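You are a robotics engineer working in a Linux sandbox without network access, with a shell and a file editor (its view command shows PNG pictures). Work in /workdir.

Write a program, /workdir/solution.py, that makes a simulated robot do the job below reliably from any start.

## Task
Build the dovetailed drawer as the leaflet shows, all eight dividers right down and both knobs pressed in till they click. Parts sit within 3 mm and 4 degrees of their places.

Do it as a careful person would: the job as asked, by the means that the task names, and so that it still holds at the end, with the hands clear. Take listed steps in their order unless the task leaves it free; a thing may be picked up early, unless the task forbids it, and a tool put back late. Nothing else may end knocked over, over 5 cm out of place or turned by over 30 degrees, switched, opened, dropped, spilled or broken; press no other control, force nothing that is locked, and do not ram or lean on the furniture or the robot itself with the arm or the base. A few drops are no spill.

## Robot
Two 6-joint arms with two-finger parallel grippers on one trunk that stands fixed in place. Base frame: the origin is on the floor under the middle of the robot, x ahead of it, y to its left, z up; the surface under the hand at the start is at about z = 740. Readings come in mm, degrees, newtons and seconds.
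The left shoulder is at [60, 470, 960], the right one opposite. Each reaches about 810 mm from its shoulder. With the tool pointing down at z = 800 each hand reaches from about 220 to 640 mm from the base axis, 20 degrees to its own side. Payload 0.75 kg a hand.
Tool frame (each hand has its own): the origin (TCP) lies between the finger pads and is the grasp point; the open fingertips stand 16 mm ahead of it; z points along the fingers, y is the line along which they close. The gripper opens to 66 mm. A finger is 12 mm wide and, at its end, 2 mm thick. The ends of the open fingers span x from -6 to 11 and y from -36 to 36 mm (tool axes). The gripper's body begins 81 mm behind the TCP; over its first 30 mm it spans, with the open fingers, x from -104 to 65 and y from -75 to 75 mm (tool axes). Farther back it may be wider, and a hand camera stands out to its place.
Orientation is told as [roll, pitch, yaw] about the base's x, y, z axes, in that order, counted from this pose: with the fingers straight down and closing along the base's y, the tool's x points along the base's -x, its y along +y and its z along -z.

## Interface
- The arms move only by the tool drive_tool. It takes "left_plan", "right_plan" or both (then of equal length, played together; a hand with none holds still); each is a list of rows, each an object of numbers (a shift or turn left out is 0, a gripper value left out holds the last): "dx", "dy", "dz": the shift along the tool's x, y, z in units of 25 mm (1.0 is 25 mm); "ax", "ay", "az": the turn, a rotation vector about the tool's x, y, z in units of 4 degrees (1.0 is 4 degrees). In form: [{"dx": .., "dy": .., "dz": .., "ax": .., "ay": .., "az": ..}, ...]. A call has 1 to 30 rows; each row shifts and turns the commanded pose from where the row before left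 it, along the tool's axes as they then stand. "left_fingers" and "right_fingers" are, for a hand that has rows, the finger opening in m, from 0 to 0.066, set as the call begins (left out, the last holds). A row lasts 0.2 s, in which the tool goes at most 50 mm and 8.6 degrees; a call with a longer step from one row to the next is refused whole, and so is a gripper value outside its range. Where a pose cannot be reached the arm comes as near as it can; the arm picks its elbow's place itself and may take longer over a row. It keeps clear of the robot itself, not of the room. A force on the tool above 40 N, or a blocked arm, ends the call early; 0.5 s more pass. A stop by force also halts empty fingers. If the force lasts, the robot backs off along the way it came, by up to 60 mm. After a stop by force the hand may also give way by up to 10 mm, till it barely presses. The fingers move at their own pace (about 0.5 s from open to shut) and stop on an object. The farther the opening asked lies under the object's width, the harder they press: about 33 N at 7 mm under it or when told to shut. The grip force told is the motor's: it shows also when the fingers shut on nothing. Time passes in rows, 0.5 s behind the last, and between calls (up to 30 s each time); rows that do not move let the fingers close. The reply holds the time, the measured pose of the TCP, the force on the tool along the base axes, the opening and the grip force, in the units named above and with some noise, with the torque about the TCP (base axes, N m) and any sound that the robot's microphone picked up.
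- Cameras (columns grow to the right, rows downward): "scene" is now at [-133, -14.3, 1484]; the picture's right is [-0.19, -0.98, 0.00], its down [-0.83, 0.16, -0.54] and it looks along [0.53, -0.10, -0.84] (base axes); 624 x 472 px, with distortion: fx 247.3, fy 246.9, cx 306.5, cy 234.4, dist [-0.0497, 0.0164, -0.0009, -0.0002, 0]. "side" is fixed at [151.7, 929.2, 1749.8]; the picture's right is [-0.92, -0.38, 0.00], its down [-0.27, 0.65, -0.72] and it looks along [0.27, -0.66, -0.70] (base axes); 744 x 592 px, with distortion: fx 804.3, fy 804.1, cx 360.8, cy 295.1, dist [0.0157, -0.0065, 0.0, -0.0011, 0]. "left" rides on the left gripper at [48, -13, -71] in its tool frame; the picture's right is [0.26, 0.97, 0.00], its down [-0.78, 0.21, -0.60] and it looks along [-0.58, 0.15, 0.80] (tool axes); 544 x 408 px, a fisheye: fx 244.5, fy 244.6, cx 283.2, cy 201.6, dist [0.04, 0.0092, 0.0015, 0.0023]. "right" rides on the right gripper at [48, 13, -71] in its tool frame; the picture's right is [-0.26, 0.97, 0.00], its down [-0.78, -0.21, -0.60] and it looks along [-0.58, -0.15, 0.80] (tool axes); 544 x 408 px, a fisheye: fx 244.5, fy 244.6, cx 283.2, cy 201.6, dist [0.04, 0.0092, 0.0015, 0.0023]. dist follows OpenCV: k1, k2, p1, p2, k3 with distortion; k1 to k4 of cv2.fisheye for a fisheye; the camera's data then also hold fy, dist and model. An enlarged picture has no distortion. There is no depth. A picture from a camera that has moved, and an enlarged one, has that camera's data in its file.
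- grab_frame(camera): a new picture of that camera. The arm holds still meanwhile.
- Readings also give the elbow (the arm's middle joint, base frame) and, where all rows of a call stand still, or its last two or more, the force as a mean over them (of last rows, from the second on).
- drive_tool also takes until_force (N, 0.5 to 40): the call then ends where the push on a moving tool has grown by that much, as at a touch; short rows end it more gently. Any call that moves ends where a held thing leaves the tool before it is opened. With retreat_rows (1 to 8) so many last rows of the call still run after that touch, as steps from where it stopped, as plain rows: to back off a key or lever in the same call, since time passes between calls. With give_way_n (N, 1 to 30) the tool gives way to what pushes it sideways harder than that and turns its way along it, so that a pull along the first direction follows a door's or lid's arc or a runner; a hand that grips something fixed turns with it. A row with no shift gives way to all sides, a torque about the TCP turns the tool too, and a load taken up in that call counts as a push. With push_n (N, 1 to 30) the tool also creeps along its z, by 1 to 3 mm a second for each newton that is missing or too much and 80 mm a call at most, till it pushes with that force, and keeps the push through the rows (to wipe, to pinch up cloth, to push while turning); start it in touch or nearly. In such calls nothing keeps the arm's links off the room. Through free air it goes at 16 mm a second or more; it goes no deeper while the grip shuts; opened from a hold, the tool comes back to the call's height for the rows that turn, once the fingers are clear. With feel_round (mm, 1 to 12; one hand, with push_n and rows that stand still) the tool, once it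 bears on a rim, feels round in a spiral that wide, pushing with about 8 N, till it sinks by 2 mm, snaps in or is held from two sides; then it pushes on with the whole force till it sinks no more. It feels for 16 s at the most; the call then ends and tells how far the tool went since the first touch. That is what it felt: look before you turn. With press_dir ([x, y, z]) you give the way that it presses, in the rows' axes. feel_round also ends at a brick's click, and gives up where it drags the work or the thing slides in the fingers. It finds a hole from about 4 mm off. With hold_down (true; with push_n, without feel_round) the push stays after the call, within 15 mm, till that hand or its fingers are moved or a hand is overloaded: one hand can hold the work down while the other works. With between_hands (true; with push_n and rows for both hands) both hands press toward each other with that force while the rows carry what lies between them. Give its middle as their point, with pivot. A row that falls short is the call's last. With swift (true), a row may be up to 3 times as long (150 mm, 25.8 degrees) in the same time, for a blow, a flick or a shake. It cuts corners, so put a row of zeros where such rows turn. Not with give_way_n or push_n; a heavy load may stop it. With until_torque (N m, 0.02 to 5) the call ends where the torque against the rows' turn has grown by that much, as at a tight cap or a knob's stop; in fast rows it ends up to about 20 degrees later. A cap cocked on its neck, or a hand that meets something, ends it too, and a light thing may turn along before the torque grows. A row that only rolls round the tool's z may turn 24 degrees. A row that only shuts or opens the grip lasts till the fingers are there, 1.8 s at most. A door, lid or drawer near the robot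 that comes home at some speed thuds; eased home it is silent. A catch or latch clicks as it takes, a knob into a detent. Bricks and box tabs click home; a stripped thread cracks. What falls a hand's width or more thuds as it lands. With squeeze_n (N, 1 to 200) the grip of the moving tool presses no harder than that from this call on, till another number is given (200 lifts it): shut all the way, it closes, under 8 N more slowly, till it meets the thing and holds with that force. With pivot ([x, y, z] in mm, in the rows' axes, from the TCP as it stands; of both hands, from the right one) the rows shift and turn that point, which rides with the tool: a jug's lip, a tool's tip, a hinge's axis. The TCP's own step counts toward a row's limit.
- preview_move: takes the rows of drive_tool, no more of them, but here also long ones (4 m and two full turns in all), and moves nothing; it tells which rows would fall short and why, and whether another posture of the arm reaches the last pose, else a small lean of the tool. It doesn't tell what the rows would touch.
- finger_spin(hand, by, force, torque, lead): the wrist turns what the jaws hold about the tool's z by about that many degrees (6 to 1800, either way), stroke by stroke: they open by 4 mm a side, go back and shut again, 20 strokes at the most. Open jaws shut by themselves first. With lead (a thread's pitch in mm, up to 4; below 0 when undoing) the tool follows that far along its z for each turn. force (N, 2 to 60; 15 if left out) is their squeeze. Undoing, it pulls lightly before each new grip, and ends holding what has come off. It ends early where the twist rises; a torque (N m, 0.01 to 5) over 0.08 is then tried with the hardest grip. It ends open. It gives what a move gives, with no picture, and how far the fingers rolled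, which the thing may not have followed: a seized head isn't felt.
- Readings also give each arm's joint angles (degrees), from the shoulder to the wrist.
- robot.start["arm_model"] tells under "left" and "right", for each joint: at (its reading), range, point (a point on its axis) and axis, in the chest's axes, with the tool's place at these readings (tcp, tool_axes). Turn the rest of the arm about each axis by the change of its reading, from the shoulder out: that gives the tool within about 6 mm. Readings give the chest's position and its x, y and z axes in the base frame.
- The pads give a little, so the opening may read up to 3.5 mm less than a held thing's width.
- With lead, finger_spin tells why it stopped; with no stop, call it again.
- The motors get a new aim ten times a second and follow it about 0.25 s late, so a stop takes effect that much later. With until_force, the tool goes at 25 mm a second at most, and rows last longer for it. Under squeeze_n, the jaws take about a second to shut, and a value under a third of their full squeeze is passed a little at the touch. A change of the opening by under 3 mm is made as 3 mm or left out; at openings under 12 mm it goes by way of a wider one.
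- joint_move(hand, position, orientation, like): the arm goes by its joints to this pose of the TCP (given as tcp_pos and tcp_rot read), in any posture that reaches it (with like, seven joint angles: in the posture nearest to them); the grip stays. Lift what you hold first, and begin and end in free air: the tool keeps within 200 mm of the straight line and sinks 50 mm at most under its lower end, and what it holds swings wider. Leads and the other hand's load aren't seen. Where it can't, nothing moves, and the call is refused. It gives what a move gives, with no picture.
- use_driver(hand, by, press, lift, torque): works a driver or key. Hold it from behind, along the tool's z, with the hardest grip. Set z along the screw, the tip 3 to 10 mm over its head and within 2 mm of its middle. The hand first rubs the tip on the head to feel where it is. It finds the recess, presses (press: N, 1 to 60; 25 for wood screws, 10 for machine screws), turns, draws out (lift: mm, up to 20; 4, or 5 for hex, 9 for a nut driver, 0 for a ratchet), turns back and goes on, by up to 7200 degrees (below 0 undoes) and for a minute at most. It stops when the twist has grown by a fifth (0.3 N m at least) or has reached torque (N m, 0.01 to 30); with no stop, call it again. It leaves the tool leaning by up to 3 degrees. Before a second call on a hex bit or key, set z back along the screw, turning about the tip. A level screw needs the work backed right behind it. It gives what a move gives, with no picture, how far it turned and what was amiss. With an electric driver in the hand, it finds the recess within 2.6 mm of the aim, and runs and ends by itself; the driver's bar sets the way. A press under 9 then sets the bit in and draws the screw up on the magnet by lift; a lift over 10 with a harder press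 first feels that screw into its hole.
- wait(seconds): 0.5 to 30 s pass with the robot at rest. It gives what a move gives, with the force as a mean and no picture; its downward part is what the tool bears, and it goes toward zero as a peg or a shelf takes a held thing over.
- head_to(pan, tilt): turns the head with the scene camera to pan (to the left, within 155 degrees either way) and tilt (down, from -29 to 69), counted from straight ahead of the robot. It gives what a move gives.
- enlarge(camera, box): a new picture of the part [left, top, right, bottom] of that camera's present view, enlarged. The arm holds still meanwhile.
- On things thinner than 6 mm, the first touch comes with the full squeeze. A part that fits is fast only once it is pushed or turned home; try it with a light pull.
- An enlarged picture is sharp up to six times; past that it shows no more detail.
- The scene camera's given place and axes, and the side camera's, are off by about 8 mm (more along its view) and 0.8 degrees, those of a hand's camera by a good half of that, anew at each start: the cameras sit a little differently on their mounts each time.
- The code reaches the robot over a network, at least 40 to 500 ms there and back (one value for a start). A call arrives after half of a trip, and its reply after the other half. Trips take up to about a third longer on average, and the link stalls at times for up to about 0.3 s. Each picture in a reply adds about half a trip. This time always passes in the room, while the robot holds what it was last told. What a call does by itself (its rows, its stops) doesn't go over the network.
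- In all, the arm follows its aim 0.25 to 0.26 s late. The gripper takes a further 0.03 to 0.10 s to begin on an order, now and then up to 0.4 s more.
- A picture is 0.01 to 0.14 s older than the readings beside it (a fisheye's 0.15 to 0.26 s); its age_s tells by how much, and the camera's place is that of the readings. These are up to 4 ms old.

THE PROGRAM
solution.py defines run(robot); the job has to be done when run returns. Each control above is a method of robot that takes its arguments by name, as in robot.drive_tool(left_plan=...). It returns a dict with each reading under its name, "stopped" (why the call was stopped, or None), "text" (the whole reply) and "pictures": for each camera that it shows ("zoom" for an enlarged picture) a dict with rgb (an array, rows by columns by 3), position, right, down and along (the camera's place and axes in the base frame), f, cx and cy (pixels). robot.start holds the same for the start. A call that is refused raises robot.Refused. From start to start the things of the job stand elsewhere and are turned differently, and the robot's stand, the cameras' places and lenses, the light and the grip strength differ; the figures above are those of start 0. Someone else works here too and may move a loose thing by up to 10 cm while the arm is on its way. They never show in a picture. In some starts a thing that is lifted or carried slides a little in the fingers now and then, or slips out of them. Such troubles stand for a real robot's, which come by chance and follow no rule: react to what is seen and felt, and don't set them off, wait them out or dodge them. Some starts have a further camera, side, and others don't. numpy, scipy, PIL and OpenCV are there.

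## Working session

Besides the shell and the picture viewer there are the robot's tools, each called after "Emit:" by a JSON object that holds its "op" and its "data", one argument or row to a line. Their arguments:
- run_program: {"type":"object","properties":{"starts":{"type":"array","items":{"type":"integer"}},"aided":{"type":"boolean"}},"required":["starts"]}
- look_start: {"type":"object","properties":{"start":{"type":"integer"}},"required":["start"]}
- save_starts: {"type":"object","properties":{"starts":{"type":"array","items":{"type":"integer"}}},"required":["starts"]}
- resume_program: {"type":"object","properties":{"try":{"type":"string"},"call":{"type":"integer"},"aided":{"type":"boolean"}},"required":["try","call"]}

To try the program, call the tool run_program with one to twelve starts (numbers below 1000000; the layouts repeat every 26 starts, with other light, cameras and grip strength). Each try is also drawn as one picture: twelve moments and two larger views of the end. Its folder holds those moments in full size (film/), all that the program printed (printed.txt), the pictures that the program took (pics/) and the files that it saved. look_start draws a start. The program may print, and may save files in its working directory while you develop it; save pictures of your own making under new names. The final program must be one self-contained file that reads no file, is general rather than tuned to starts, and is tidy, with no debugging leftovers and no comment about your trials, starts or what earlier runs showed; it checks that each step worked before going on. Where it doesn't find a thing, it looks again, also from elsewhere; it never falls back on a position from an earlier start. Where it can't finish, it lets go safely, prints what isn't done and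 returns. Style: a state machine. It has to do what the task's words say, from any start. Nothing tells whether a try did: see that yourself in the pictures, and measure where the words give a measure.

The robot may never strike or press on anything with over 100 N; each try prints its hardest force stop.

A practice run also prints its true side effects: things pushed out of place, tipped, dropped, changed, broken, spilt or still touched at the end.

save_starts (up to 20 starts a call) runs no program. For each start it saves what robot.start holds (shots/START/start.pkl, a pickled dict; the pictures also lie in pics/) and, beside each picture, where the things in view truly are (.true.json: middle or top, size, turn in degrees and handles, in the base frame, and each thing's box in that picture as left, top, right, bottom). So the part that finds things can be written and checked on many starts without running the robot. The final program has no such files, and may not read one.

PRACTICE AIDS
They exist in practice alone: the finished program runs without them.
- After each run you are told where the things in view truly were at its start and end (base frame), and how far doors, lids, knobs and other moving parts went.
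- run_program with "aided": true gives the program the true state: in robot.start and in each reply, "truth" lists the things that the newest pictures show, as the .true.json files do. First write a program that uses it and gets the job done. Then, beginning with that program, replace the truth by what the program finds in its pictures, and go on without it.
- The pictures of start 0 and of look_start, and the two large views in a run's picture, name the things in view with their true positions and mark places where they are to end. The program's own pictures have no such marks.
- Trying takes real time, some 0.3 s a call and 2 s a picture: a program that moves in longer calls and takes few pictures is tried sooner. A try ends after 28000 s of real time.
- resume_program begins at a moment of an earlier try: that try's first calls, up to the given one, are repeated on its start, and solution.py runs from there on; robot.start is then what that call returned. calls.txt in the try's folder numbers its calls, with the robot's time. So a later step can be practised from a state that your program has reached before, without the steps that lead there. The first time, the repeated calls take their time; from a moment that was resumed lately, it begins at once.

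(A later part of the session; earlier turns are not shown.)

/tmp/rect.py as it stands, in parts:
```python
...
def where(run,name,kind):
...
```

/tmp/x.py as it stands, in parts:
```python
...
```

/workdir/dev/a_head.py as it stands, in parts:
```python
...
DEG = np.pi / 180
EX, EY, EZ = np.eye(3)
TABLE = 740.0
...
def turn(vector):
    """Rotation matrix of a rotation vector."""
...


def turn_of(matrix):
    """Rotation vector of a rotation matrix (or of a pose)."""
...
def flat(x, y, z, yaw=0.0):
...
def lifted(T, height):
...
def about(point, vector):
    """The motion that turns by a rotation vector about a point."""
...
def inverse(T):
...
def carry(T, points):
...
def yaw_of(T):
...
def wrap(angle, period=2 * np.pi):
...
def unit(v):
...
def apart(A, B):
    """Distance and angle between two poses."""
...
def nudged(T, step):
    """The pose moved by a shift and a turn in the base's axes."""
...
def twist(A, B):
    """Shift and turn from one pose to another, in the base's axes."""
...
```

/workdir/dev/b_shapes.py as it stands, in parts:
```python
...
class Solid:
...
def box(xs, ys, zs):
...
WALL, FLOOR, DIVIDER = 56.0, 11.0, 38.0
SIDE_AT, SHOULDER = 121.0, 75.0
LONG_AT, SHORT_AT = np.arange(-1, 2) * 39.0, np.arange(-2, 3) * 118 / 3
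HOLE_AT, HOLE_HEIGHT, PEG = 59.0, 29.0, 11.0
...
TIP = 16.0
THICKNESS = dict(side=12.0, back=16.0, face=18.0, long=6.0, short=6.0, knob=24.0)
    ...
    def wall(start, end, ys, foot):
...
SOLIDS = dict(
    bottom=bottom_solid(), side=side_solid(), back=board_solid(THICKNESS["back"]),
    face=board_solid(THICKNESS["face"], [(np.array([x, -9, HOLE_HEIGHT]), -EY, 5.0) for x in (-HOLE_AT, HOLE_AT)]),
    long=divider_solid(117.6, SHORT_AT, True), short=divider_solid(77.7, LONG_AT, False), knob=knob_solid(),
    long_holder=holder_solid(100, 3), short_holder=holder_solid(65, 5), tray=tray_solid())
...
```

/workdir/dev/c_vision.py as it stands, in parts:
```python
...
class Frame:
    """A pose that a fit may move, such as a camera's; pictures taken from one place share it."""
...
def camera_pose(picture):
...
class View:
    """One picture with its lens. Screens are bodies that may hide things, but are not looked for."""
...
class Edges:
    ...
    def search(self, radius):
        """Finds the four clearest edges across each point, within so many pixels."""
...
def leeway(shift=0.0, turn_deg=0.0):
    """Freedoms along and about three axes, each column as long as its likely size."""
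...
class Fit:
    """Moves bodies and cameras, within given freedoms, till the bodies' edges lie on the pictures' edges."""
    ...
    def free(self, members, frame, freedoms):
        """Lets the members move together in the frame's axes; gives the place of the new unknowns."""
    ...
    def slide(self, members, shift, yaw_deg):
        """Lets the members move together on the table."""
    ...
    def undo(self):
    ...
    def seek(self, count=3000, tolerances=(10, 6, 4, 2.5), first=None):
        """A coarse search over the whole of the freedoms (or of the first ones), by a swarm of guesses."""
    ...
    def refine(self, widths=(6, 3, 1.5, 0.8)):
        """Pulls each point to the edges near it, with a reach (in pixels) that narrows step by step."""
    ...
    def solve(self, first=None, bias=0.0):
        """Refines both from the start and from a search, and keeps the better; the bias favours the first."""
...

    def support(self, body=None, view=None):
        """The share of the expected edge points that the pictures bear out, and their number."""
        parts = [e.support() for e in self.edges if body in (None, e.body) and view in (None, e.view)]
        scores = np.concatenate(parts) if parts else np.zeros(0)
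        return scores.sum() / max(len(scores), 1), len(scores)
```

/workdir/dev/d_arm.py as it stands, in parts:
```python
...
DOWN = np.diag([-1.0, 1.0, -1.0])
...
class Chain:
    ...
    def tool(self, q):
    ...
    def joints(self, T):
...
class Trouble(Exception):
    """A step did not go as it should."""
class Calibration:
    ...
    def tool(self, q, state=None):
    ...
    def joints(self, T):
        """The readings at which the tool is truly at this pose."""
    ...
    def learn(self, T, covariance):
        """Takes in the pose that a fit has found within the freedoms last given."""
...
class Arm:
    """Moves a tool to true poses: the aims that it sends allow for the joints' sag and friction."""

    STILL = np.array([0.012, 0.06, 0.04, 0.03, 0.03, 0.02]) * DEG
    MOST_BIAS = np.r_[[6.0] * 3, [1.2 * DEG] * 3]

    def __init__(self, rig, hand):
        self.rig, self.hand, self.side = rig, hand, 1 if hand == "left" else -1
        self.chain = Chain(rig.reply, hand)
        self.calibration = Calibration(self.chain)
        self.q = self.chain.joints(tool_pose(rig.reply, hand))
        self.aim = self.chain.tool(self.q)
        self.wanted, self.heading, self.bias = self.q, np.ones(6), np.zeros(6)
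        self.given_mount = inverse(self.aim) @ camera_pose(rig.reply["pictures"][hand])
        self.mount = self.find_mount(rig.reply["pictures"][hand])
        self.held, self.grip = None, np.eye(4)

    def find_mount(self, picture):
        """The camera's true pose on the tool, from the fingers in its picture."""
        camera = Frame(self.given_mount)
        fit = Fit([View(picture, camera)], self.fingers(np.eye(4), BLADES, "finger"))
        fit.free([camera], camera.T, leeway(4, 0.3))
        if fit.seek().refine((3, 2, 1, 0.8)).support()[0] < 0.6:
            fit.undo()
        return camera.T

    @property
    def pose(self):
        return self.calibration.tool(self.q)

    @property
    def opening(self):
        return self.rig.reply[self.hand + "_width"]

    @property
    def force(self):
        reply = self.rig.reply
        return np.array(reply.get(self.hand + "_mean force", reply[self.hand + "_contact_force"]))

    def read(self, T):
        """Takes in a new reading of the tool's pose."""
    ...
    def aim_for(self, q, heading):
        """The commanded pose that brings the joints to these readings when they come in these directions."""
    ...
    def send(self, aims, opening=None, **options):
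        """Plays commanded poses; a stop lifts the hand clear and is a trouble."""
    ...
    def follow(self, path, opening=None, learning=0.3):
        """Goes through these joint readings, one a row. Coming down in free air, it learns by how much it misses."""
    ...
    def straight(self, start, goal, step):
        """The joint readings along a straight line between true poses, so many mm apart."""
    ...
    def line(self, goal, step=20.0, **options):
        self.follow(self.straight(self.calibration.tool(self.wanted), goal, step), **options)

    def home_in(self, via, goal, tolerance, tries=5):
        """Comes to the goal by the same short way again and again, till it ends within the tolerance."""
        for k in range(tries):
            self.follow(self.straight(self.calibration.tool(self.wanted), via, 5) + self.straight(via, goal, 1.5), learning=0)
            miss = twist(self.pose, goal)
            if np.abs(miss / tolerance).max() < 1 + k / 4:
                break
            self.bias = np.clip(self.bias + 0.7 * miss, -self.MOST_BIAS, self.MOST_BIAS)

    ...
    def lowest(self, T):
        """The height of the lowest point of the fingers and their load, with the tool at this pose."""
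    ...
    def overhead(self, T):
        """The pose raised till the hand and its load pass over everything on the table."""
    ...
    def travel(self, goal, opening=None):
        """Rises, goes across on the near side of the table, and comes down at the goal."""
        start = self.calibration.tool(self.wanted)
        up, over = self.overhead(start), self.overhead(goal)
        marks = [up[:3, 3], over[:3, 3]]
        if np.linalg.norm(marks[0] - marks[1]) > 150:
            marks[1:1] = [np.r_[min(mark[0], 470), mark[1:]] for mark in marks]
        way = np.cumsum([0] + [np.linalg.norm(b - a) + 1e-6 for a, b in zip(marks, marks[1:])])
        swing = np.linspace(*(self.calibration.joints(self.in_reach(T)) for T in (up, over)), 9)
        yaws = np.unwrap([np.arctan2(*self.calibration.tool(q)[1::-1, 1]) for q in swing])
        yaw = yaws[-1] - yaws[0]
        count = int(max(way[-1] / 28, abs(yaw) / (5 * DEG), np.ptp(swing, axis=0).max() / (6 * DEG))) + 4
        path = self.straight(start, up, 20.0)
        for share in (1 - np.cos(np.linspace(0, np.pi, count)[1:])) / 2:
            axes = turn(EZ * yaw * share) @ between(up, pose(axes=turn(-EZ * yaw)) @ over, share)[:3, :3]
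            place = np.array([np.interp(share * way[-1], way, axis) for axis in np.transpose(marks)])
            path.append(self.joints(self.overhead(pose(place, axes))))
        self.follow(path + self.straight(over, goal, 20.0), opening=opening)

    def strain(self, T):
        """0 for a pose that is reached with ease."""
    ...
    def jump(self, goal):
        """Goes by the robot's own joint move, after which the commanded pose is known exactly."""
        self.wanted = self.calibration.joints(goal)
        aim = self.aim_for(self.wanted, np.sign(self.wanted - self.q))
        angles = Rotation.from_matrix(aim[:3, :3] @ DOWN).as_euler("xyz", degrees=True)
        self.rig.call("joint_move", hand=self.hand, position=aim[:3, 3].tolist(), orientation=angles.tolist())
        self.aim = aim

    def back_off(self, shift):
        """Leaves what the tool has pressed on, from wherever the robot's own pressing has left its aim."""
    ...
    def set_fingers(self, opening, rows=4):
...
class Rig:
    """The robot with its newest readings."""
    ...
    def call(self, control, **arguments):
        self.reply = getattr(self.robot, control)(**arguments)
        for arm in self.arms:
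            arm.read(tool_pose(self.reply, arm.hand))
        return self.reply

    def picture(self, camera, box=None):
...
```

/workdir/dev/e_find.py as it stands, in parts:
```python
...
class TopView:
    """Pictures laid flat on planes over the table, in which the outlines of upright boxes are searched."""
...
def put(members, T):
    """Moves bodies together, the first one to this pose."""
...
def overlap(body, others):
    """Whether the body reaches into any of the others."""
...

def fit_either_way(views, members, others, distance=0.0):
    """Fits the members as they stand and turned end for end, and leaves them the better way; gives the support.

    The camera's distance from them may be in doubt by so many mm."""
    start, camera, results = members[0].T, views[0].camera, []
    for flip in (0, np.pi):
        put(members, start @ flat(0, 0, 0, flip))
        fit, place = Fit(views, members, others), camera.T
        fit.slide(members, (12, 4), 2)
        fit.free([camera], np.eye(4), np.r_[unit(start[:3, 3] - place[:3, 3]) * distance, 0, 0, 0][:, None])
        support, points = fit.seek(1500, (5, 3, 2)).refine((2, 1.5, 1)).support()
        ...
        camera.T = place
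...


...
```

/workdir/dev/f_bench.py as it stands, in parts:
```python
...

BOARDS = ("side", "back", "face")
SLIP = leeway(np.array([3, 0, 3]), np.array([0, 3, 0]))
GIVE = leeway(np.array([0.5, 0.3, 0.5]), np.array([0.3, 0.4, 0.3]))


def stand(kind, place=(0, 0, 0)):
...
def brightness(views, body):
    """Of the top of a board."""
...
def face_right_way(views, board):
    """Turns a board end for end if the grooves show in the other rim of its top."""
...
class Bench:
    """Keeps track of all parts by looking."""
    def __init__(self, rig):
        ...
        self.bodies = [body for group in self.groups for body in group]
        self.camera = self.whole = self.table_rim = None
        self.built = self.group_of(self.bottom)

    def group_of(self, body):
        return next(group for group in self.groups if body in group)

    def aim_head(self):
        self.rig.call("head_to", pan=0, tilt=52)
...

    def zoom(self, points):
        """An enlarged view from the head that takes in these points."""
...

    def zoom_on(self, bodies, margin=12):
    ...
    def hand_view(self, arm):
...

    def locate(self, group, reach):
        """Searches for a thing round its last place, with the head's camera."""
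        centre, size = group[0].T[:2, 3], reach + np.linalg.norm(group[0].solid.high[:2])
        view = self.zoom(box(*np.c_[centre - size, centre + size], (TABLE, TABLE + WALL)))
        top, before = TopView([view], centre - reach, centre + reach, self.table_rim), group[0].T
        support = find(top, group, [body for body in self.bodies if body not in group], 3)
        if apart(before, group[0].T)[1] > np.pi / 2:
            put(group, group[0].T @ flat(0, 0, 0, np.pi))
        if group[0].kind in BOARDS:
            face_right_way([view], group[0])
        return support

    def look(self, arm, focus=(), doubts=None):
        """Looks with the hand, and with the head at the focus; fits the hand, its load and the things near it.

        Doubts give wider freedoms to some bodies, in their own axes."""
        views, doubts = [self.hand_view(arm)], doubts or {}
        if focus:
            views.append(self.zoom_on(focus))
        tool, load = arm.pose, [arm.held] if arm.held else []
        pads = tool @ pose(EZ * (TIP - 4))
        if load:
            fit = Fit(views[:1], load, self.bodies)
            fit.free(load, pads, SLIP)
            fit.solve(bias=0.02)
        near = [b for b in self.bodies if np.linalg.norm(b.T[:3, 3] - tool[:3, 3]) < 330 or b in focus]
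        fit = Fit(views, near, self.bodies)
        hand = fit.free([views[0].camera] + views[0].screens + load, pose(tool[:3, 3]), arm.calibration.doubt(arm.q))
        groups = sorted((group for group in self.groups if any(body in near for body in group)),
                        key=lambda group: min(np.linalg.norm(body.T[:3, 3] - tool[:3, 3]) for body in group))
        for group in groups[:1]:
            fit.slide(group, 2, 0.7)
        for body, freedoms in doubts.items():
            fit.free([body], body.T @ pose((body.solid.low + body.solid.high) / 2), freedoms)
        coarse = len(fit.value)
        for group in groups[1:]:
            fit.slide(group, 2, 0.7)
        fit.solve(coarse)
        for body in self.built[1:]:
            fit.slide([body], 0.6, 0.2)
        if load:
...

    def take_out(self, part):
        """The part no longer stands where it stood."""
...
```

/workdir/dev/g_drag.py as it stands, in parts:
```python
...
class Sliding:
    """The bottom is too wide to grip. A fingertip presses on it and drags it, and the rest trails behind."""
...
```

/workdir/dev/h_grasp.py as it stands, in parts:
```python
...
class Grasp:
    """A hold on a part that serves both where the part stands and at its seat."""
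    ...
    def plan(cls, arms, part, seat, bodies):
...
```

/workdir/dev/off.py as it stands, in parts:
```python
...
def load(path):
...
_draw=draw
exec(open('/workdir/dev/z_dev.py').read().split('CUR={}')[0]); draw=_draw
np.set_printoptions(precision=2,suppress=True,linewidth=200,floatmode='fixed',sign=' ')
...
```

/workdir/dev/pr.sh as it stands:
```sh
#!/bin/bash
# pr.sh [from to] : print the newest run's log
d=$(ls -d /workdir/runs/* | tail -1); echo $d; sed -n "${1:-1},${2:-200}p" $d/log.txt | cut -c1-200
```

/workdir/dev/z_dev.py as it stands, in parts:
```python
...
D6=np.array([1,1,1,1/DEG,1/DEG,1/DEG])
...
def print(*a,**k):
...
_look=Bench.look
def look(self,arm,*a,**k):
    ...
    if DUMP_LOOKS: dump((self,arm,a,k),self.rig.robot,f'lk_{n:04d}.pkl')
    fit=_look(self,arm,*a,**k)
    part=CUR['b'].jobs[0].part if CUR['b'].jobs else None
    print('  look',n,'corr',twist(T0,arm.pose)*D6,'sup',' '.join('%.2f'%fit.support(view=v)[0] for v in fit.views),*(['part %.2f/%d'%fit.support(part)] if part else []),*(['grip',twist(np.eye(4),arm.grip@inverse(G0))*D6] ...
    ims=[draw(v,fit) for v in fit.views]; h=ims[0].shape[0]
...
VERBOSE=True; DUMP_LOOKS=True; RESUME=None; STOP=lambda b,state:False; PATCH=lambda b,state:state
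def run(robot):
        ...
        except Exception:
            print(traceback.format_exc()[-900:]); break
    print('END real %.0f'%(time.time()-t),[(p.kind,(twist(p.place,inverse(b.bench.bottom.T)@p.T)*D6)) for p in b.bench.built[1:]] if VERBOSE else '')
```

View /workdir/pics/m.png

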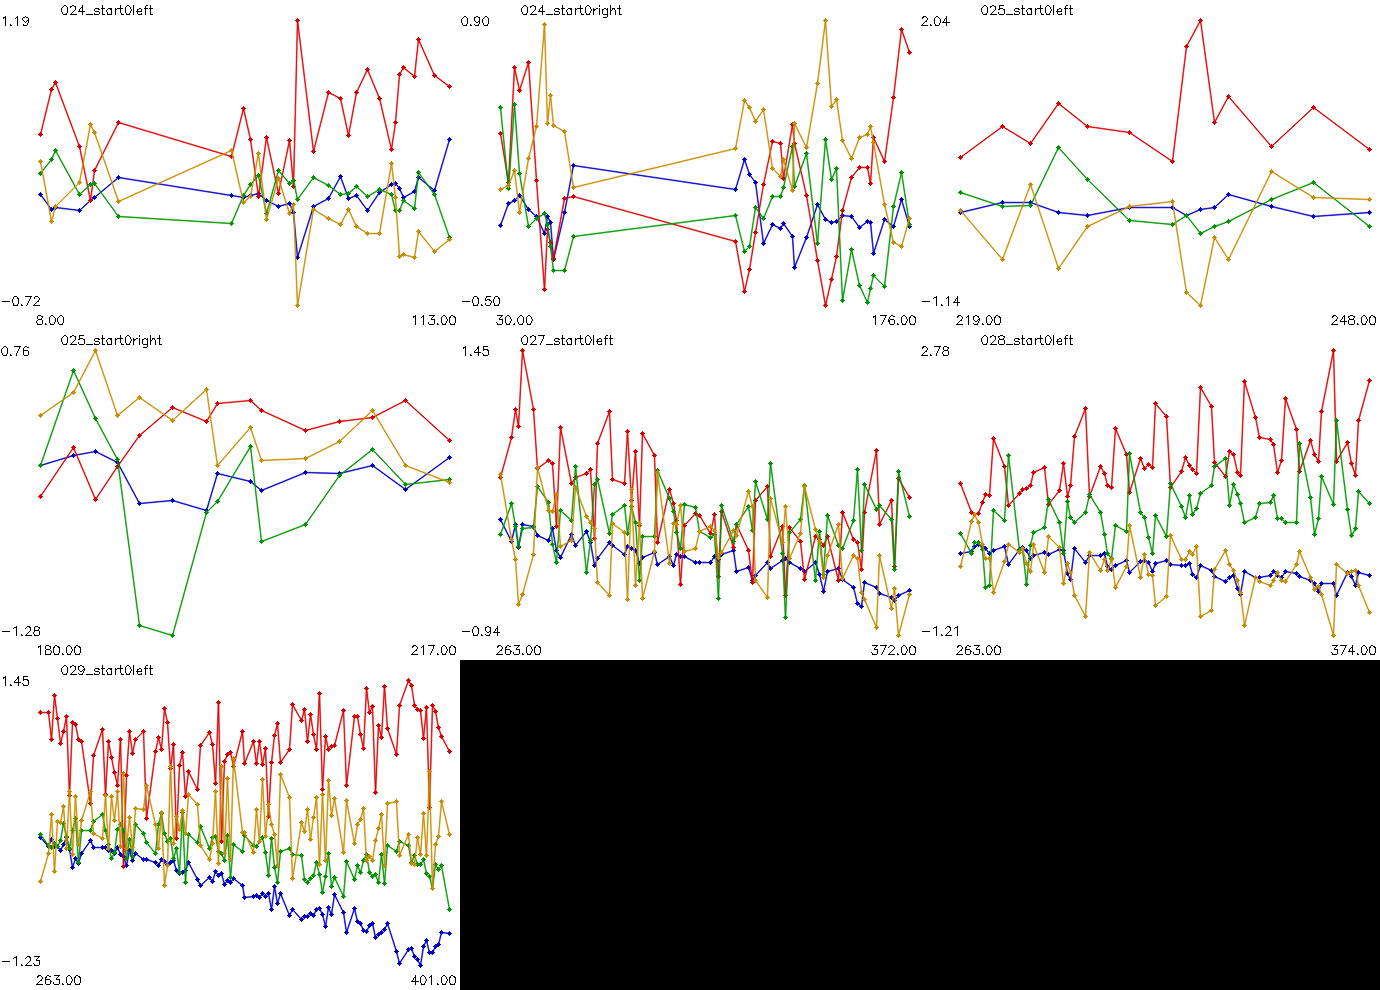

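```bash
cd /workdir
cat > dev/i_build.py <<'P'


# ---------------------------------------------------------------- the job

class Job:
    """A seat in the drawer, given in the bottom's frame, and the part that is to go there."""

    def __init__(self, name, kind, place):
        self.name, self.kind, self.place = name, kind, place
        self.part = self.grasp = self.origin = None
        self.troubles = self.mends = 0


def leaflet():
    """The seats in the leaflet's order. The face goes to the robot's right."""
    quarter, front = np.pi / 2, SHOULDER + THICKNESS["face"]
    return ([Job("the far side", "side", flat(SIDE_AT, 0, 0, quarter)),
             Job("the near side", "side", flat(-SIDE_AT, 0, 0, -quarter)),
             Job("the back", "back", flat(0, SHOULDER + THICKNESS["back"] / 2, 0, np.pi)),
             Job("the face", "face", flat(0, -SHOULDER - THICKNESS["face"] / 2, 0))]
            + [Job(f"knob {k + 1}", "knob", flat(x, -front, HOLE_HEIGHT, quarter)) for k, x in enumerate((HOLE_AT, -HOLE_AT))]
            + [Job(f"long divider {k + 1}", "long", flat(0, y, FLOOR)) for k, y in enumerate(LONG_AT)]
            + [Job(f"short divider {k + 1}", "short", flat(x, 0, FLOOR, quarter)) for k, x in enumerate(SHORT_AT[::-1])])


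class Builder:
    """The state machine: each state does a step, checks it, and returns the next state."""

    MOST_TROUBLES = 8
    SWAY = 2.5

    def __init__(self, robot):
        self.rig = Rig(robot)
        self.bench = Bench(self.rig)
        self.jobs, self.done, self.arm, self.drags = leaflet(), [], None, 0

    def step(self, state):
        try:
            return state()
        except Trouble as trouble:
            print(f"{self.job.name}: {trouble}")
            self.job.troubles += 1
            return None if state == self.give_up else self.recover if self.job.troubles <= self.MOST_TROUBLES else self.give_up

    # ---- helpers

    @property
    def job(self):
        return self.jobs[0] if self.jobs else self.done[-1]

    @property
    def seat(self):
        return self.bench.seat(self.job.kind, self.job.place) @ self.job.grasp.flip

    def use(self, arm):
        """Sends the other arm out of the way."""
        if self.arm not in (None, arm):
            self.arm.travel(self.arm.rest)
        self.arm = arm
        return arm

    def tool_for(self, shift=(0, 0, 0), pitch=0.0):
        """The tool's pose at which the held part lies at its seat, shifted and pitched in the seat's axes."""
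        return self.seat @ pose(shift, turn(EY * pitch)) @ inverse(self.arm.grip)

    def offset(self):
        """Where the part lies from its seat, in the seat's axes."""
        T = inverse(self.seat) @ self.job.part.T
        return np.r_[T[:3, 3], turn_of(T)]

    def end_heights(self):
        """How high the part's two ends stand over its seat."""
        half = self.job.part.solid.high[0]
        return carry(inverse(self.seat) @ self.job.part.T, [(-half, 0, 0), (half, 0, 0)])[:, 2]

    def move(self, shift, step=2.0, learning=0.0):
        """Moves the held part to a place near its seat; gives where it has got to."""
        self.arm.line(self.tool_for(shift), step, learning=learning)
        return self.offset()

    def home_in(self, via, shift, tolerance=0.5):
        self.arm.home_in(self.tool_for(via), self.tool_for(shift), tolerance)

    def look(self):
        """Looks at the held part and the drawer; gives where the part lies from its seat."""
        self.bench.look(self.arm, [self.job.part] + self.bench.built)
        return self.offset()

    def lower(self, heights, across=0.0):
        """Slides the held part down in stages, and stops where it does not follow."""
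        for height in heights:
            if self.move((0, across, height), 4)[2] > max(height, 0) + 6:
                raise Trouble("it sticks on the way down")

    # ---- making ready

    def begin(self):
        for arm in self.rig.arms:
            arm.jump(arm.rest)
        return self.survey

    def survey(self):
        for arm in self.rig.arms:
            if apart(arm.pose, arm.rest)[0] > 40:
                arm.travel(arm.rest)
        self.bench.survey()
        if self.arm and self.arm.held:
            return self.bring
        return self.choose if self.done else self.slide_bottom

    def slide_bottom(self):
        bottom, drag = self.bench.bottom, Sliding(self.bench).plan()
        if drag is None or self.drags >= 12:
            bottom.T = flat(*bottom.T[:3, 3], wrap(yaw_of(bottom.T), np.pi))
            return self.choose
        self.drags += 1
        start, end, expected = drag
        reach = {arm: max(np.linalg.norm((p - arm.chain.shoulder)[:2]) for p in (start, end)) for arm in self.rig.arms}
        arm = self.use(min(reach, key=lambda arm: reach[arm] - 25 * (arm is self.arm)))
        outward = np.arctan2(*((start + end) / 2 - arm.chain.shoulder)[1::-1])
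        axes = turn(EZ * outward) @ turn(-EY * np.arcsin(max(0, reach[arm] - 555) / 216)) @ DOWN
        touch = pose(start, axes) @ pose(-EZ * TIP)
        arm.travel(arm.overhead(touch), opening=0)
        self.bench.look(arm, [bottom])
        arm.line(lifted(touch, 12))
        arm.line(touch, 5, learning=0)
        arm.send([arm.aim] * 3, push_n=12)
        shares = np.linspace(0, 1, int(np.linalg.norm(end - start) / 8) + 3)[1:]
        arm.send([pose((end - start) * share) @ arm.aim for share in np.r_[shares, 1]], push_n=12)
        arm.back_off(EZ * 100)
        bottom.T = expected
        self.bench.locate([bottom], 60)
        return self.slide_bottom

    # ---- fetching a part

    def choose(self):
        if not self.jobs:
            return self.inspect
        job, bench, options = self.job, self.bench, []
        for part in bench.bodies:
            if part.kind == job.kind and part not in bench.built:
                grasp = Grasp.plan(self.rig.arms, part, bench.seat(job.kind, job.place), bench.bodies)
                options += [(grasp, part)] if grasp else []
        if not options:
            raise Trouble("no hand can take such a part")
        job.grasp, job.part = min(options, key=lambda option: option[0].cost)
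        return self.reach

    def reach(self):
        part, grasp = self.job.part, self.job.grasp
        arm = self.use(grasp.arm)
        arm.travel(arm.overhead(part.T @ grasp.hold), grasp.opening)
        arm.jump(arm.planned)
        self.bench.look(arm, [part])
        return self.take

    def take(self):
        arm, part, grasp = self.arm, self.job.part, self.job.grasp
        above = part.T[2, 3] + part.solid.high[2] + 6 - arm.lowest(part.T @ grasp.hold)
        arm.line(lifted(part.T @ grasp.hold, above), 10, learning=0.7)
        self.bench.look(arm, doubts={part: leeway(np.array([1.5, 0.5, 0]), np.array([0, 0, 0.3]))}, need=part)
        arm.line(part.T @ grasp.hold, 6)
        arm.set_fingers(0)
        if not -4.5 < arm.opening - THICKNESS[part.kind] < 1.5:
            raise Trouble("the fingers have missed it")
        self.job.origin = part.T
        self.bench.take_out(part)
        arm.held, arm.grip = part, inverse(grasp.hold)
        arm.line(arm.overhead(arm.pose), 12)
        self.bench.look(arm)
        return self.bring

    def bring(self):
        arm, kind = self.arm, self.job.kind
        shift = dict(side=-20 * EY, knob=-30 * EX, back=-10 * EY, face=-10 * EY).get(kind, np.zeros(3))
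        arm.travel(arm.overhead(self.tool_for(shift)))
        self.look()
        return dict(side=self.push_side, back=self.slide_board, face=self.slide_board, knob=self.start_knob,
                    long=self.slide_divider, short=self.slide_divider)[kind]

    # ---- fitting it

    def push_side(self):
        self.move((0, -16, 9), 10, 0.3)
        self.look()
        self.home_in((0, -15, 7), (0, -11, 2), 0.7)
        self.move((0, -9, -1.2), 1.5)
        self.move((0, 5, -1.2))
        along, across, height = self.look()[:3]
        if abs(along) > 2.2 or across < -1.8 or height > 1.5:
            raise Trouble("it is not home on the tongue")
        return self.release

    def slide_board(self):
        """The board goes down a little outside its place, as it would catch on the bottom's edge."""
        self.move((0, -7, WALL + 9), 6, 0.3)
        self.look()
        self.home_in((0, -7, WALL + 9), (0, -3.5, WALL + 2))
        self.move((0, -1, WALL - 7), 1.5)
        self.look()
        if self.end_heights().max() > WALL - 2.5:
            raise Trouble("it stands on the tails")
        gap = (inverse(self.seat) @ self.bench.bottom.T)[1, 3] - SHOULDER - self.job.part.solid.high[1]
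        self.lower((30, 5, -2), min(0, gap) - 2)
        self.move((0, 2, -2), 1)
        self.look()
        if self.end_heights().max() > 3:
            raise Trouble("it is not down")
        return self.release

    def slide_divider(self):
        """One end goes first while the wrist sways, so that each end finds its groove under a light load."""
        arm, rim = self.arm, WALL - FLOOR
        lead = np.sign((self.seat[:3, 3] - arm.chain.shoulder) @ self.seat[:3, 0]) * (-1) ** (self.job.troubles // 2)

        def swayed(along, sway, height):
            T = self.tool_for((along * lead, 0, rim + height), lead * 5 / self.job.part.solid.high[0])
            wrist = T[:3, 3] - arm.chain.palm * T[:3, 2]
            return about(wrist, self.seat[:3, 0] * sway * self.SWAY / (wrist[2] - TABLE - WALL)) @ T

        arm.line(swayed(-2, -1, 14), 6)
        self.look()
        arm.home_in(swayed(-2, -1, 14), swayed(-0.6, -1, 8), 0.8)
        for k, height in enumerate(range(5, -14, -3)):
            arm.line(swayed(np.interp(height, (-2, 2), (1.2, -0.6)), (-1) ** k, height), 1.0, learning=0)
            if self.offset()[2] > rim + height + 9:
                raise Trouble("it stands on the rim")
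        self.look()
        if self.end_heights().max() > rim - 4:
            raise Trouble("one end stands on the rim")
        self.lower((14, -3))
        self.look()
        if self.end_heights().max() > 4:
            raise Trouble("it is not down")
        return self.release

    def start_knob(self):
        self.move((-22, 0, 5), 10, 0.3)
        for _ in range(2):
            self.look()
            self.home_in((-21, 0, 2), (-13, 0, 0))
        self.move((0, 0, 0), 1.5)
        offset = self.look()
        if offset[0] < -5 or np.hypot(*offset[1:3]) > 2:
            raise Trouble("the peg has missed the hole")
        return self.release

    def release(self):
        arm, job = self.arm, self.job
        arm.set_fingers(job.grasp.release)
        arm.held, job.part.place = None, job.place @ job.grasp.flip
        self.bench.built.append(job.part)
        arm.line(arm.overhead(arm.pose), 10)
        return self.check

    def check(self):
        job = self.job
        doubt = leeway(np.array([5, 0.5, 0.5]), 1) if job.kind == "knob" else leeway(np.array([1, 1, 3]), np.array([0, 1.5, 0.4]))
        job.part.T = self.seat
        self.bench.look(self.arm, self.bench.built, {job.part: doubt}, job.part)
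        print('checked',self.offset()*D6,self.end_heights())
        if job.kind != "knob":
            job.part.T = flat(*job.part.T[:2, 3], self.seat[2, 3], yaw_of(job.part.T))
        elif self.offset()[0] < -0.7:
            return self.pinch_knob
        self.done.append(self.jobs.pop(0))
        return self.choose

    def pinch_knob(self):
        """One finger goes inside the face and one behind the knob, so that the drawer isn't pushed along."""
        arm, knob = self.arm, self.job.part
        inner, outer = THICKNESS["face"], self.offset()[0] + knob.solid.low[0]
        holds = [self.seat @ pose(((inner + outer) / 2, 0, -6), turn(EX * tilt * DEG) @ turn(EZ * yaw) @ DOWN) @ pose((-2.5, 0, -TIP))
                 for yaw in (np.pi / 2, -np.pi / 2) for tilt in (0, -10, 10, -20, 20)]
        hold = min(holds, key=lambda T: arm.strain(lifted(T, 50)) + 10 * (1 + T[2, 2]))
        arm.travel(arm.overhead(hold), 66)
        self.bench.look(arm, self.bench.built)
        arm.line(hold, 6)
        arm.set_fingers(0, 6)
        print('pinch',arm.opening)
        arm.set_fingers(66)
        arm.line(arm.overhead(hold), 10)
        return self.check

    # ---- ending, and getting out of trouble

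    def inspect(self):
        self.use(None)
        return None

    def withdraw(self):
        """Takes the hand, with what it holds, out of the work the way it came."""
        arm = self.arm
        if arm.held and not -4.5 < arm.opening - THICKNESS[arm.held.kind] < 1.5:
            self.bench.groups.append([arm.held])
            arm.held = None
        if not arm.held:
            arm.set_fingers(min(arm.opening + 12, 66) if 3 < arm.opening and self.rig.reply[arm.hand + "_finger_force"] > 5 else arm.opening)
        elif self.job.kind in ("side", "knob") and np.linalg.norm(self.offset()[:3]) < 20:
            arm.line(pose(-16 * self.seat[:3, 1 if self.job.kind == "side" else 0]) @ arm.pose, 3, learning=0)
        arm.line(arm.overhead(arm.pose), 6, learning=0)
        arm.jump(arm.planned)

    def recover(self):
        if self.arm:
            self.withdraw()
            if self.arm.held and self.job.troubles % 3:
                return self.bring
        return self.survey

    def give_up(self):
        print("Not done: " + ", ".join(job.name for job in self.jobs))
        return None


def run(robot):
    builder = Builder(robot)
    state = builder.begin
    while state:
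        state = builder.step(state)
P
python - <<'P'
import re
p='/workdir/dev/d_arm.py'; s=open(p).read()
s=s.replace("MOST_BIAS = np.r_[[6.0] * 3, [1.2 * DEG] * 3]","MOST_BIAS = np.r_[[9.0] * 3, [1.5 * DEG] * 3]")
s=s.replace("""        self.held, self.grip = None, np.eye(4)
""","""        self.held, self.grip = None, np.eye(4)
        self.rest = flat(330, self.side * 560, 1040, self.side * 20 * DEG) @ pose(axes=DOWN)
""")
s=s.replace('''    @property
    def opening(self):''','''    @property
    def planned(self):
        return self.calibration.tool(self.wanted)

    @property
    def opening(self):''')
s=s.replace("self.straight(self.calibration.tool(self.wanted),","self.straight(self.planned,").replace("start = self.calibration.tool(self.wanted)","start = self.planned")
s=s.replace('''        for k in range(tries):
            self.follow(self.straight(self.planned, via, 5) + self.straight(via, goal, 1.5), learning=0)
            miss = twist(self.pose, goal)
            if np.abs(miss / tolerance).max() < 1 + k / 4:''','''        limits = np.r_[tolerance, tolerance, max(tolerance, 0.8), [0.7 * tolerance * DEG] * 3]
        for k in range(tries):
            self.follow(self.straight(self.planned, via, 5) + self.straight(via, goal, 1.5), learning=0)
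            miss = twist(self.pose, self.planned)
            if np.abs(miss / limits).max() < 1 + k / 4:''')
s=s.replace('''        self.wanted = self.calibration.joints(goal)
        aim = self.aim_for(self.wanted, np.sign(self.wanted - self.q))
        angles = Rotation.from_matrix(aim[:3, :3] @ DOWN).as_euler("xyz", degrees=True)
        self.rig.call("joint_move", hand=self.hand, position=aim[:3, 3].tolist(), orientation=angles.tolist())
        self.aim = aim
''','''        q, self.bias = self.joints(goal), np.zeros(6)
        self.heading = np.where(np.abs(q - self.wanted) > 0.5 * DEG, np.sign(q - self.wanted), self.heading)
        aim = self.aim_for(q, self.heading)
        angles = Rotation.from_matrix(aim[:3, :3] @ DOWN).as_euler("xyz", degrees=True)
        self.rig.call("joint_move", hand=self.hand, position=aim[:3, 3].tolist(), orientation=angles.tolist(),
                      like=list(self.rig.reply[self.hand + "_joint angles"]))
        self.wanted, self.aim = q, aim
''')
s=s.replace('''        self.reply = getattr(self.robot, control)(**arguments)
''','''        try:
            self.reply = getattr(self.robot, control)(**arguments)
        except self.robot.Refused as refusal:
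            raise Trouble(f"{control} was refused: {refusal}") from None
''')
open(p,'w').write(s)
P
sed -n '/def survey/,/return fit/p' dev/f_bench.py | head -5
```

```text
    def survey(self):
        """Finds everything, and with it the true height and tilt of the head's camera."""
        views = [self.zoom(box((225, 900), ys, (TABLE, TABLE + WALL))) for ys in ((190, 660), (-235, 235), (-660, -190))]
        top, found = TopView(views, (230, -660), (840, 660)), []
        self.table_rim = top.table_rim
```

```bash
cd /workdir; python - <<'P'
p='/workdir/dev/f_bench.py'; s=open(p).read()
a=s.index("    def aim_head(self):"); b=s.index("    def zoom(self, points):")
s=s[:a]+'''    def seat(self, kind, place):
        """The true pose of a place in the drawer: each of its ends lies where the part that takes it stands."""
        ends, half = [], SOLIDS[kind].high[0]
        for end in carry(place, [(-half, 0, 0), (half, 0, 0)]):
            host = min((body for body in self.built if body.kind in HOSTS[kind]),
                       key=lambda body: np.linalg.norm(body.place[:3, 3] - end))
            ends.append(carry(host.T @ inverse(host.place), end))
        x, y, _ = ends[1] - ends[0]
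        return flat(*np.mean(ends, axis=0)[:2], TABLE + place[2, 3], np.arctan2(y, x))

    def aim_head(self):
        """Each call takes the head to another of its poses."""
        pan, tilt = HEAD_POSES[self.head_turns % len(HEAD_POSES)]
        self.head_turns += 1
        self.rig.call("head_to", pan=pan, tilt=tilt)
        picture = self.rig.picture("scene")
        self.camera = Frame(camera_pose(picture))
        self.whole = View(picture, self.camera)

'''+s[b:]
a=s.index("    def survey(self):"); b=s.index("    def locate(self, group, reach):")
s=s[:a]+'''    def survey(self):
        """Finds everything on the table; the first time, also the true height and tilt of the head's camera."""
        first = not self.surveyed
        if first:
            self.aim_head()
        views = [self.zoom(box((225, 900), ys, (TABLE, TABLE + WALL))) for ys in ((190, 660), (-235, 235), (-660, -190))]
        top, found = TopView(views, (230, -660), (840, 660)), []
        self.table_rim = top.table_rim
        for group in sorted(self.groups, key=lambda group: len(self.built) == 1 or group is not self.built):
            support = find(top, group, found, 6, 20 * first, known=not first, turnable=first or group is not self.built)
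            if support < 0.47 and group[-1].kind in SOLIDS.keys() - STANDS:
                raise Trouble(f"no {group[-1].kind} is to be seen")
            found += group
        if [self.back] in self.groups and [self.face] in self.groups and brightness(views, self.back) < brightness(views, self.face):
            self.back.T, self.face.T = self.face.T, self.back.T
        fit = Fit(views, found)
        if first:
            fit.free([self.camera], self.camera.T, leeway(np.array([8, 8, 20]), 0.8))
        for group in self.groups:
            fit.slide(group, 30, 4)
        fit.refine((5, 4, 3, 2, 1, 0.8))
        for group in self.groups:
            if group[0].kind in BOARDS:
                face_right_way(views, group[0])
        self.surveyed = True
        return fit

'''+s[b:]
a=s.index("    def locate(self, group, reach):"); b=s.index("    def take_out(self, part):")
s=s[:a]+'''    def locate(self, group, reach):
        """Searches for a thing round its last place, with the head's camera."""
        centre, size = group[0].T[:2, 3], reach + np.linalg.norm(group[0].solid.high[:2])
        view = self.zoom(box(*np.c_[centre - size, centre + size], (TABLE, TABLE + WALL)))
        top = TopView([view], centre - reach, centre + reach, self.table_rim)
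        if find(top, group, [body for body in self.bodies if body not in group], 3, known=True, turnable=False) < 0.45:
            raise Trouble(f"the {group[0].kind} is not where it should be")

    def look(self, arm, focus=(), doubts=None, need=None):
        """Looks with the hand, and with the head at the focus; fits the hand, its load and the things near it.

        Doubts give wider freedoms to some bodies, in their own axes. The focus, the load and the needed body must show."""
        views, doubts = [self.hand_view(arm)], doubts or {}
        if focus:
            views.append(self.zoom_on(focus))
        tool, load = arm.pose, [arm.held] if arm.held else []
        pads = tool @ pose(EZ * (TIP - 4))
        if load:
            fit = Fit(views[:1], load, self.bodies)
            fit.free(load, pads, SLIP)
            fit.solve(bias=0.02)
        near = [b for b in self.bodies if np.linalg.norm(b.T[:3, 3] - tool[:3, 3]) < 330 or b in focus]
        fit = Fit(views, near, self.bodies)
        hand = fit.free([views[0].camera] + views[0].screens + load, pose(tool[:3, 3]), arm.calibration.doubt(arm.q))
        groups = sorted((group for group in self.groups if any(body in near for body in group)),
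                        key=lambda group: min(np.linalg.norm(body.T[:3, 3] - tool[:3, 3]) for body in group))
        for group in groups[:1]:
            fit.slide(group, 2, 0.7)
        for body, freedoms in doubts.items():
            fit.free([body], body.T @ pose((body.solid.low + body.solid.high) / 2), freedoms)
        coarse = len(fit.value)
        for group in groups[1:]:
            fit.slide(group, 2, 0.7)
        fit.solve(coarse)
        for body in self.built[1:5]:
            fit.slide([body], 0.6, 0.2)
        if load:
            fit.free(load, pads, GIVE)
        fit.refine((1.2, 0.8))
        for bodies in (near, load, [body for body in focus if body not in load], [need] if need else []):
            support, points = fit.support(bodies)
            if support < 0.38 and points > 20:
                fit.undo()
                raise Trouble(f"the {bodies[0].kind} is not where it should be")
        arm.calibration.learn(views[0].camera.T @ inverse(arm.mount), fit.covariance[hand, hand])
        if load:
            arm.grip = inverse(arm.pose) @ arm.held.T
        self.settle([body for body in self.built if body not in doubts])
        return fit

    def settle(self, bodies):
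        """Once the four walls stand, the other parts of the drawer go by them."""
        if len(self.built) >= 5:
            first, *frames = [wall.T @ inverse(wall.place) for wall in self.built[1:5]]
            self.bottom.T = nudged(first, sum(twist(first, frame) for frame in frames) / 4)
        for body in bodies:
            if body.kind in ("knob", "long", "short"):
                body.T = self.seat(body.kind, body.place)

'''+s[b:]
s=s.replace('''BOARDS = ("side", "back", "face")
''','''BOARDS = ("side", "back", "face")
STANDS = {"long_holder", "short_holder", "tray"}
HOSTS = dict(side=["bottom"], back=["side"], face=["side"], knob=["face"], long=["side"], short=["back", "face"])
HEAD_POSES = ((0, 52), (8, 44), (-8, 58))
''')
s=s.replace('''        self.camera = self.whole = self.table_rim = None
        self.built = self.group_of(self.bottom)
''','''        self.camera = self.whole = self.table_rim = None
        self.surveyed, self.head_turns = False, 0
        self.built, self.bottom.place = self.group_of(self.bottom), np.eye(4)
''')
open(p,'w').write(s)

p='/workdir/dev/e_find.py'; s=open(p).read()
a=s.index("def fit_either_way")
s=s[:a]+'''def fit_either_way(views, members, others, distance=0.0, flips=(0, np.pi)):
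    """Fits the members as they stand and turned end for end, and leaves them the better way; gives the support.

    The camera's distance from them may be in doubt by so many mm."""
    start, camera, results = members[0].T, views[0].camera, []
    for flip in flips:
        put(members, start @ flat(0, 0, 0, flip))
        fit, place = Fit(views, members, others), camera.T
        fit.slide(members, (12, 4), 2)
        fit.free([camera], np.eye(4), np.r_[unit(start[:3, 3] - place[:3, 3]) * distance, 0, 0, 0][:, None])
        support, points = fit.seek(1500, (5, 3, 2)).refine((2, 1.5, 1)).support()
        results.append(((support - 0.45) * points, support * points / (points + 30), members[0].T))
        camera.T = place
    _, support, best = max(results, key=lambda result: result[0])
    put(members, best)
    return support


def find(top, members, others, count, distance=0.0, known=False, turnable=True):
    """Puts the members where the pictures bear them out best, clear of the others; gives the support.

    Their last place is tried too if it is known; if they are not turnable, they keep about their heading."""
    last = members[0].T
    results = [(0.0, last)]
    for guess in [last] * known + top.search(members, 60):
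        put(members, guess)
        if len(results) <= count + known and not overlap(members[0], others):
            flips = (0, np.pi) if turnable else [np.pi * (apart(guess, last)[1] > np.pi / 2)]
            support = fit_either_way(top.views, members, others, distance, flips)
            results.append((0.0 if overlap(members[0], others) else support, members[0].T))
    support, best = max(results, key=lambda result: result[0])
    put(members, best)
    return support
'''
open(p,'w').write(s)

p='/workdir/dev/c_vision.py'; s=open(p).read()
s=s.replace('''    def support(self, body=None, view=None):
        """The share of the expected edge points that the pictures bear out, and their number."""
        parts = [e.support() for e in self.edges if body in (None, e.body) and view in (None, e.view)]''','''    def support(self, bodies=None, view=None):
        """The share of the expected edge points that the pictures bear out, and their number."""
        parts = [e.support() for e in self.edges if (bodies is None or e.body in bodies) and view in (None, e.view)]''')
open(p,'w').write(s)

p='/workdir/dev/z_dev.py'; s=open(p).read()
s=s.replace("fit.support(part)","fit.support([part])")
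s=s.replace("    fit=_look(self,arm,*a,**k)\n","""    try: fit=_look(self,arm,*a,**k)
    except Trouble as e: print('  look',n,'FAILED',e); raise
""")
s=s.replace("    print('END real %.0f'%(time.time()-t),[(p.kind,(twist(p.place,inverse(b.bench.bottom.T)@p.T)*D6)) for p in b.bench.built[1:]] if VERBOSE else '')",
"    print('END real %.0f'%(time.time()-t)); builtins.print('END real %.0f left %d troubles %s'%(time.time()-t,len(b.jobs),[j.troubles for j in b.done+b.jobs[:1]]))")
s=s.replace("print(traceback.format_exc()[-900:]); break","print(traceback.format_exc()[-900:]); builtins.print(traceback.format_exc()[-400:]); break")
open(p,'w').write(s)
P
grep -n "support(" dev/[a-y]_*.py | grep -v "def "; echo 'STOP=lambda b,s: b.rig.robot.n>900' > /tmp/x.py; dev/mk.sh z_dev.py /tmp/x.py; cat /tmp/sv.py
```

```text
dev/c_vision.py:310:            results.append((fit.support()[0] - 0.001 * self.value @ self.value - bias * search,
dev/c_vision.py:318:        parts = [e.support() for e in self.edges if (bodies is None or e.body in bodies) and view in (None, e.view)]
dev/d_arm.py:129:        if fit.seek().refine((3, 2, 1, 0.8)).support()[0] < 0.6:
dev/e_find.py:125:        support, points = fit.seek(1500, (5, 3, 2)).refine((2, 1.5, 1)).support()
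dev/f_bench.py:161:            support, points = fit.support(bodies)
1807 ../solution.py
exec(open('/workdir/dev/off.py').read())
from types import SimpleNamespace as NS
_find=find
def find(*a):
    s=_find(*a); print('%.2f'%s,end=' '); return s
ims=[]
for d in sys.argv[1:]:
    n=int(d.split('start')[1].strip('/')); t=time.time()
    if os.path.exists(d+'/sv0.png'): ps=[load(f'{d}/sv{i}') for i in range(3)]
    else: ps=[load(f[:-4]) for f in sorted(glob.glob(d+'/pics/*zoom.png'))[:3]]
    b=Bench(None); b.camera=Frame(camera_pose(ps[0])); it=iter(ps); b.zoom=lambda pts:View(next(it),b.camera,[Body("deck", np.eye(4), DECK)])
    try: fit=b.survey()
    except Trouble as e: print(d,e); continue
    tb=truth_bodies(n); o=[]
    for g in b.groups:
        x=g[0]; c=min([y for y in tb if y.kind==x.kind],key=lambda y:apart(x.T,y.T)[0])
        per=np.pi if x.kind in('bottom','long_holder','short_holder') else 2*np.pi
        o.append('%s %.2f d%.0f a%.0f'%(x.kind[:5],fit.support(x)[0],apart(x.T,c.T)[0],wrap(yaw_of(x.T)-yaw_of(c.T),per)/DEG))
    print(d[-11:],'%.0fs'%(time.time()-t),fit.value[:6],' | '.join(o)); ims+=[draw(v,bodies=b.bodies) for v in fit.views]
if ims: montage(ims[:9],3)
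```

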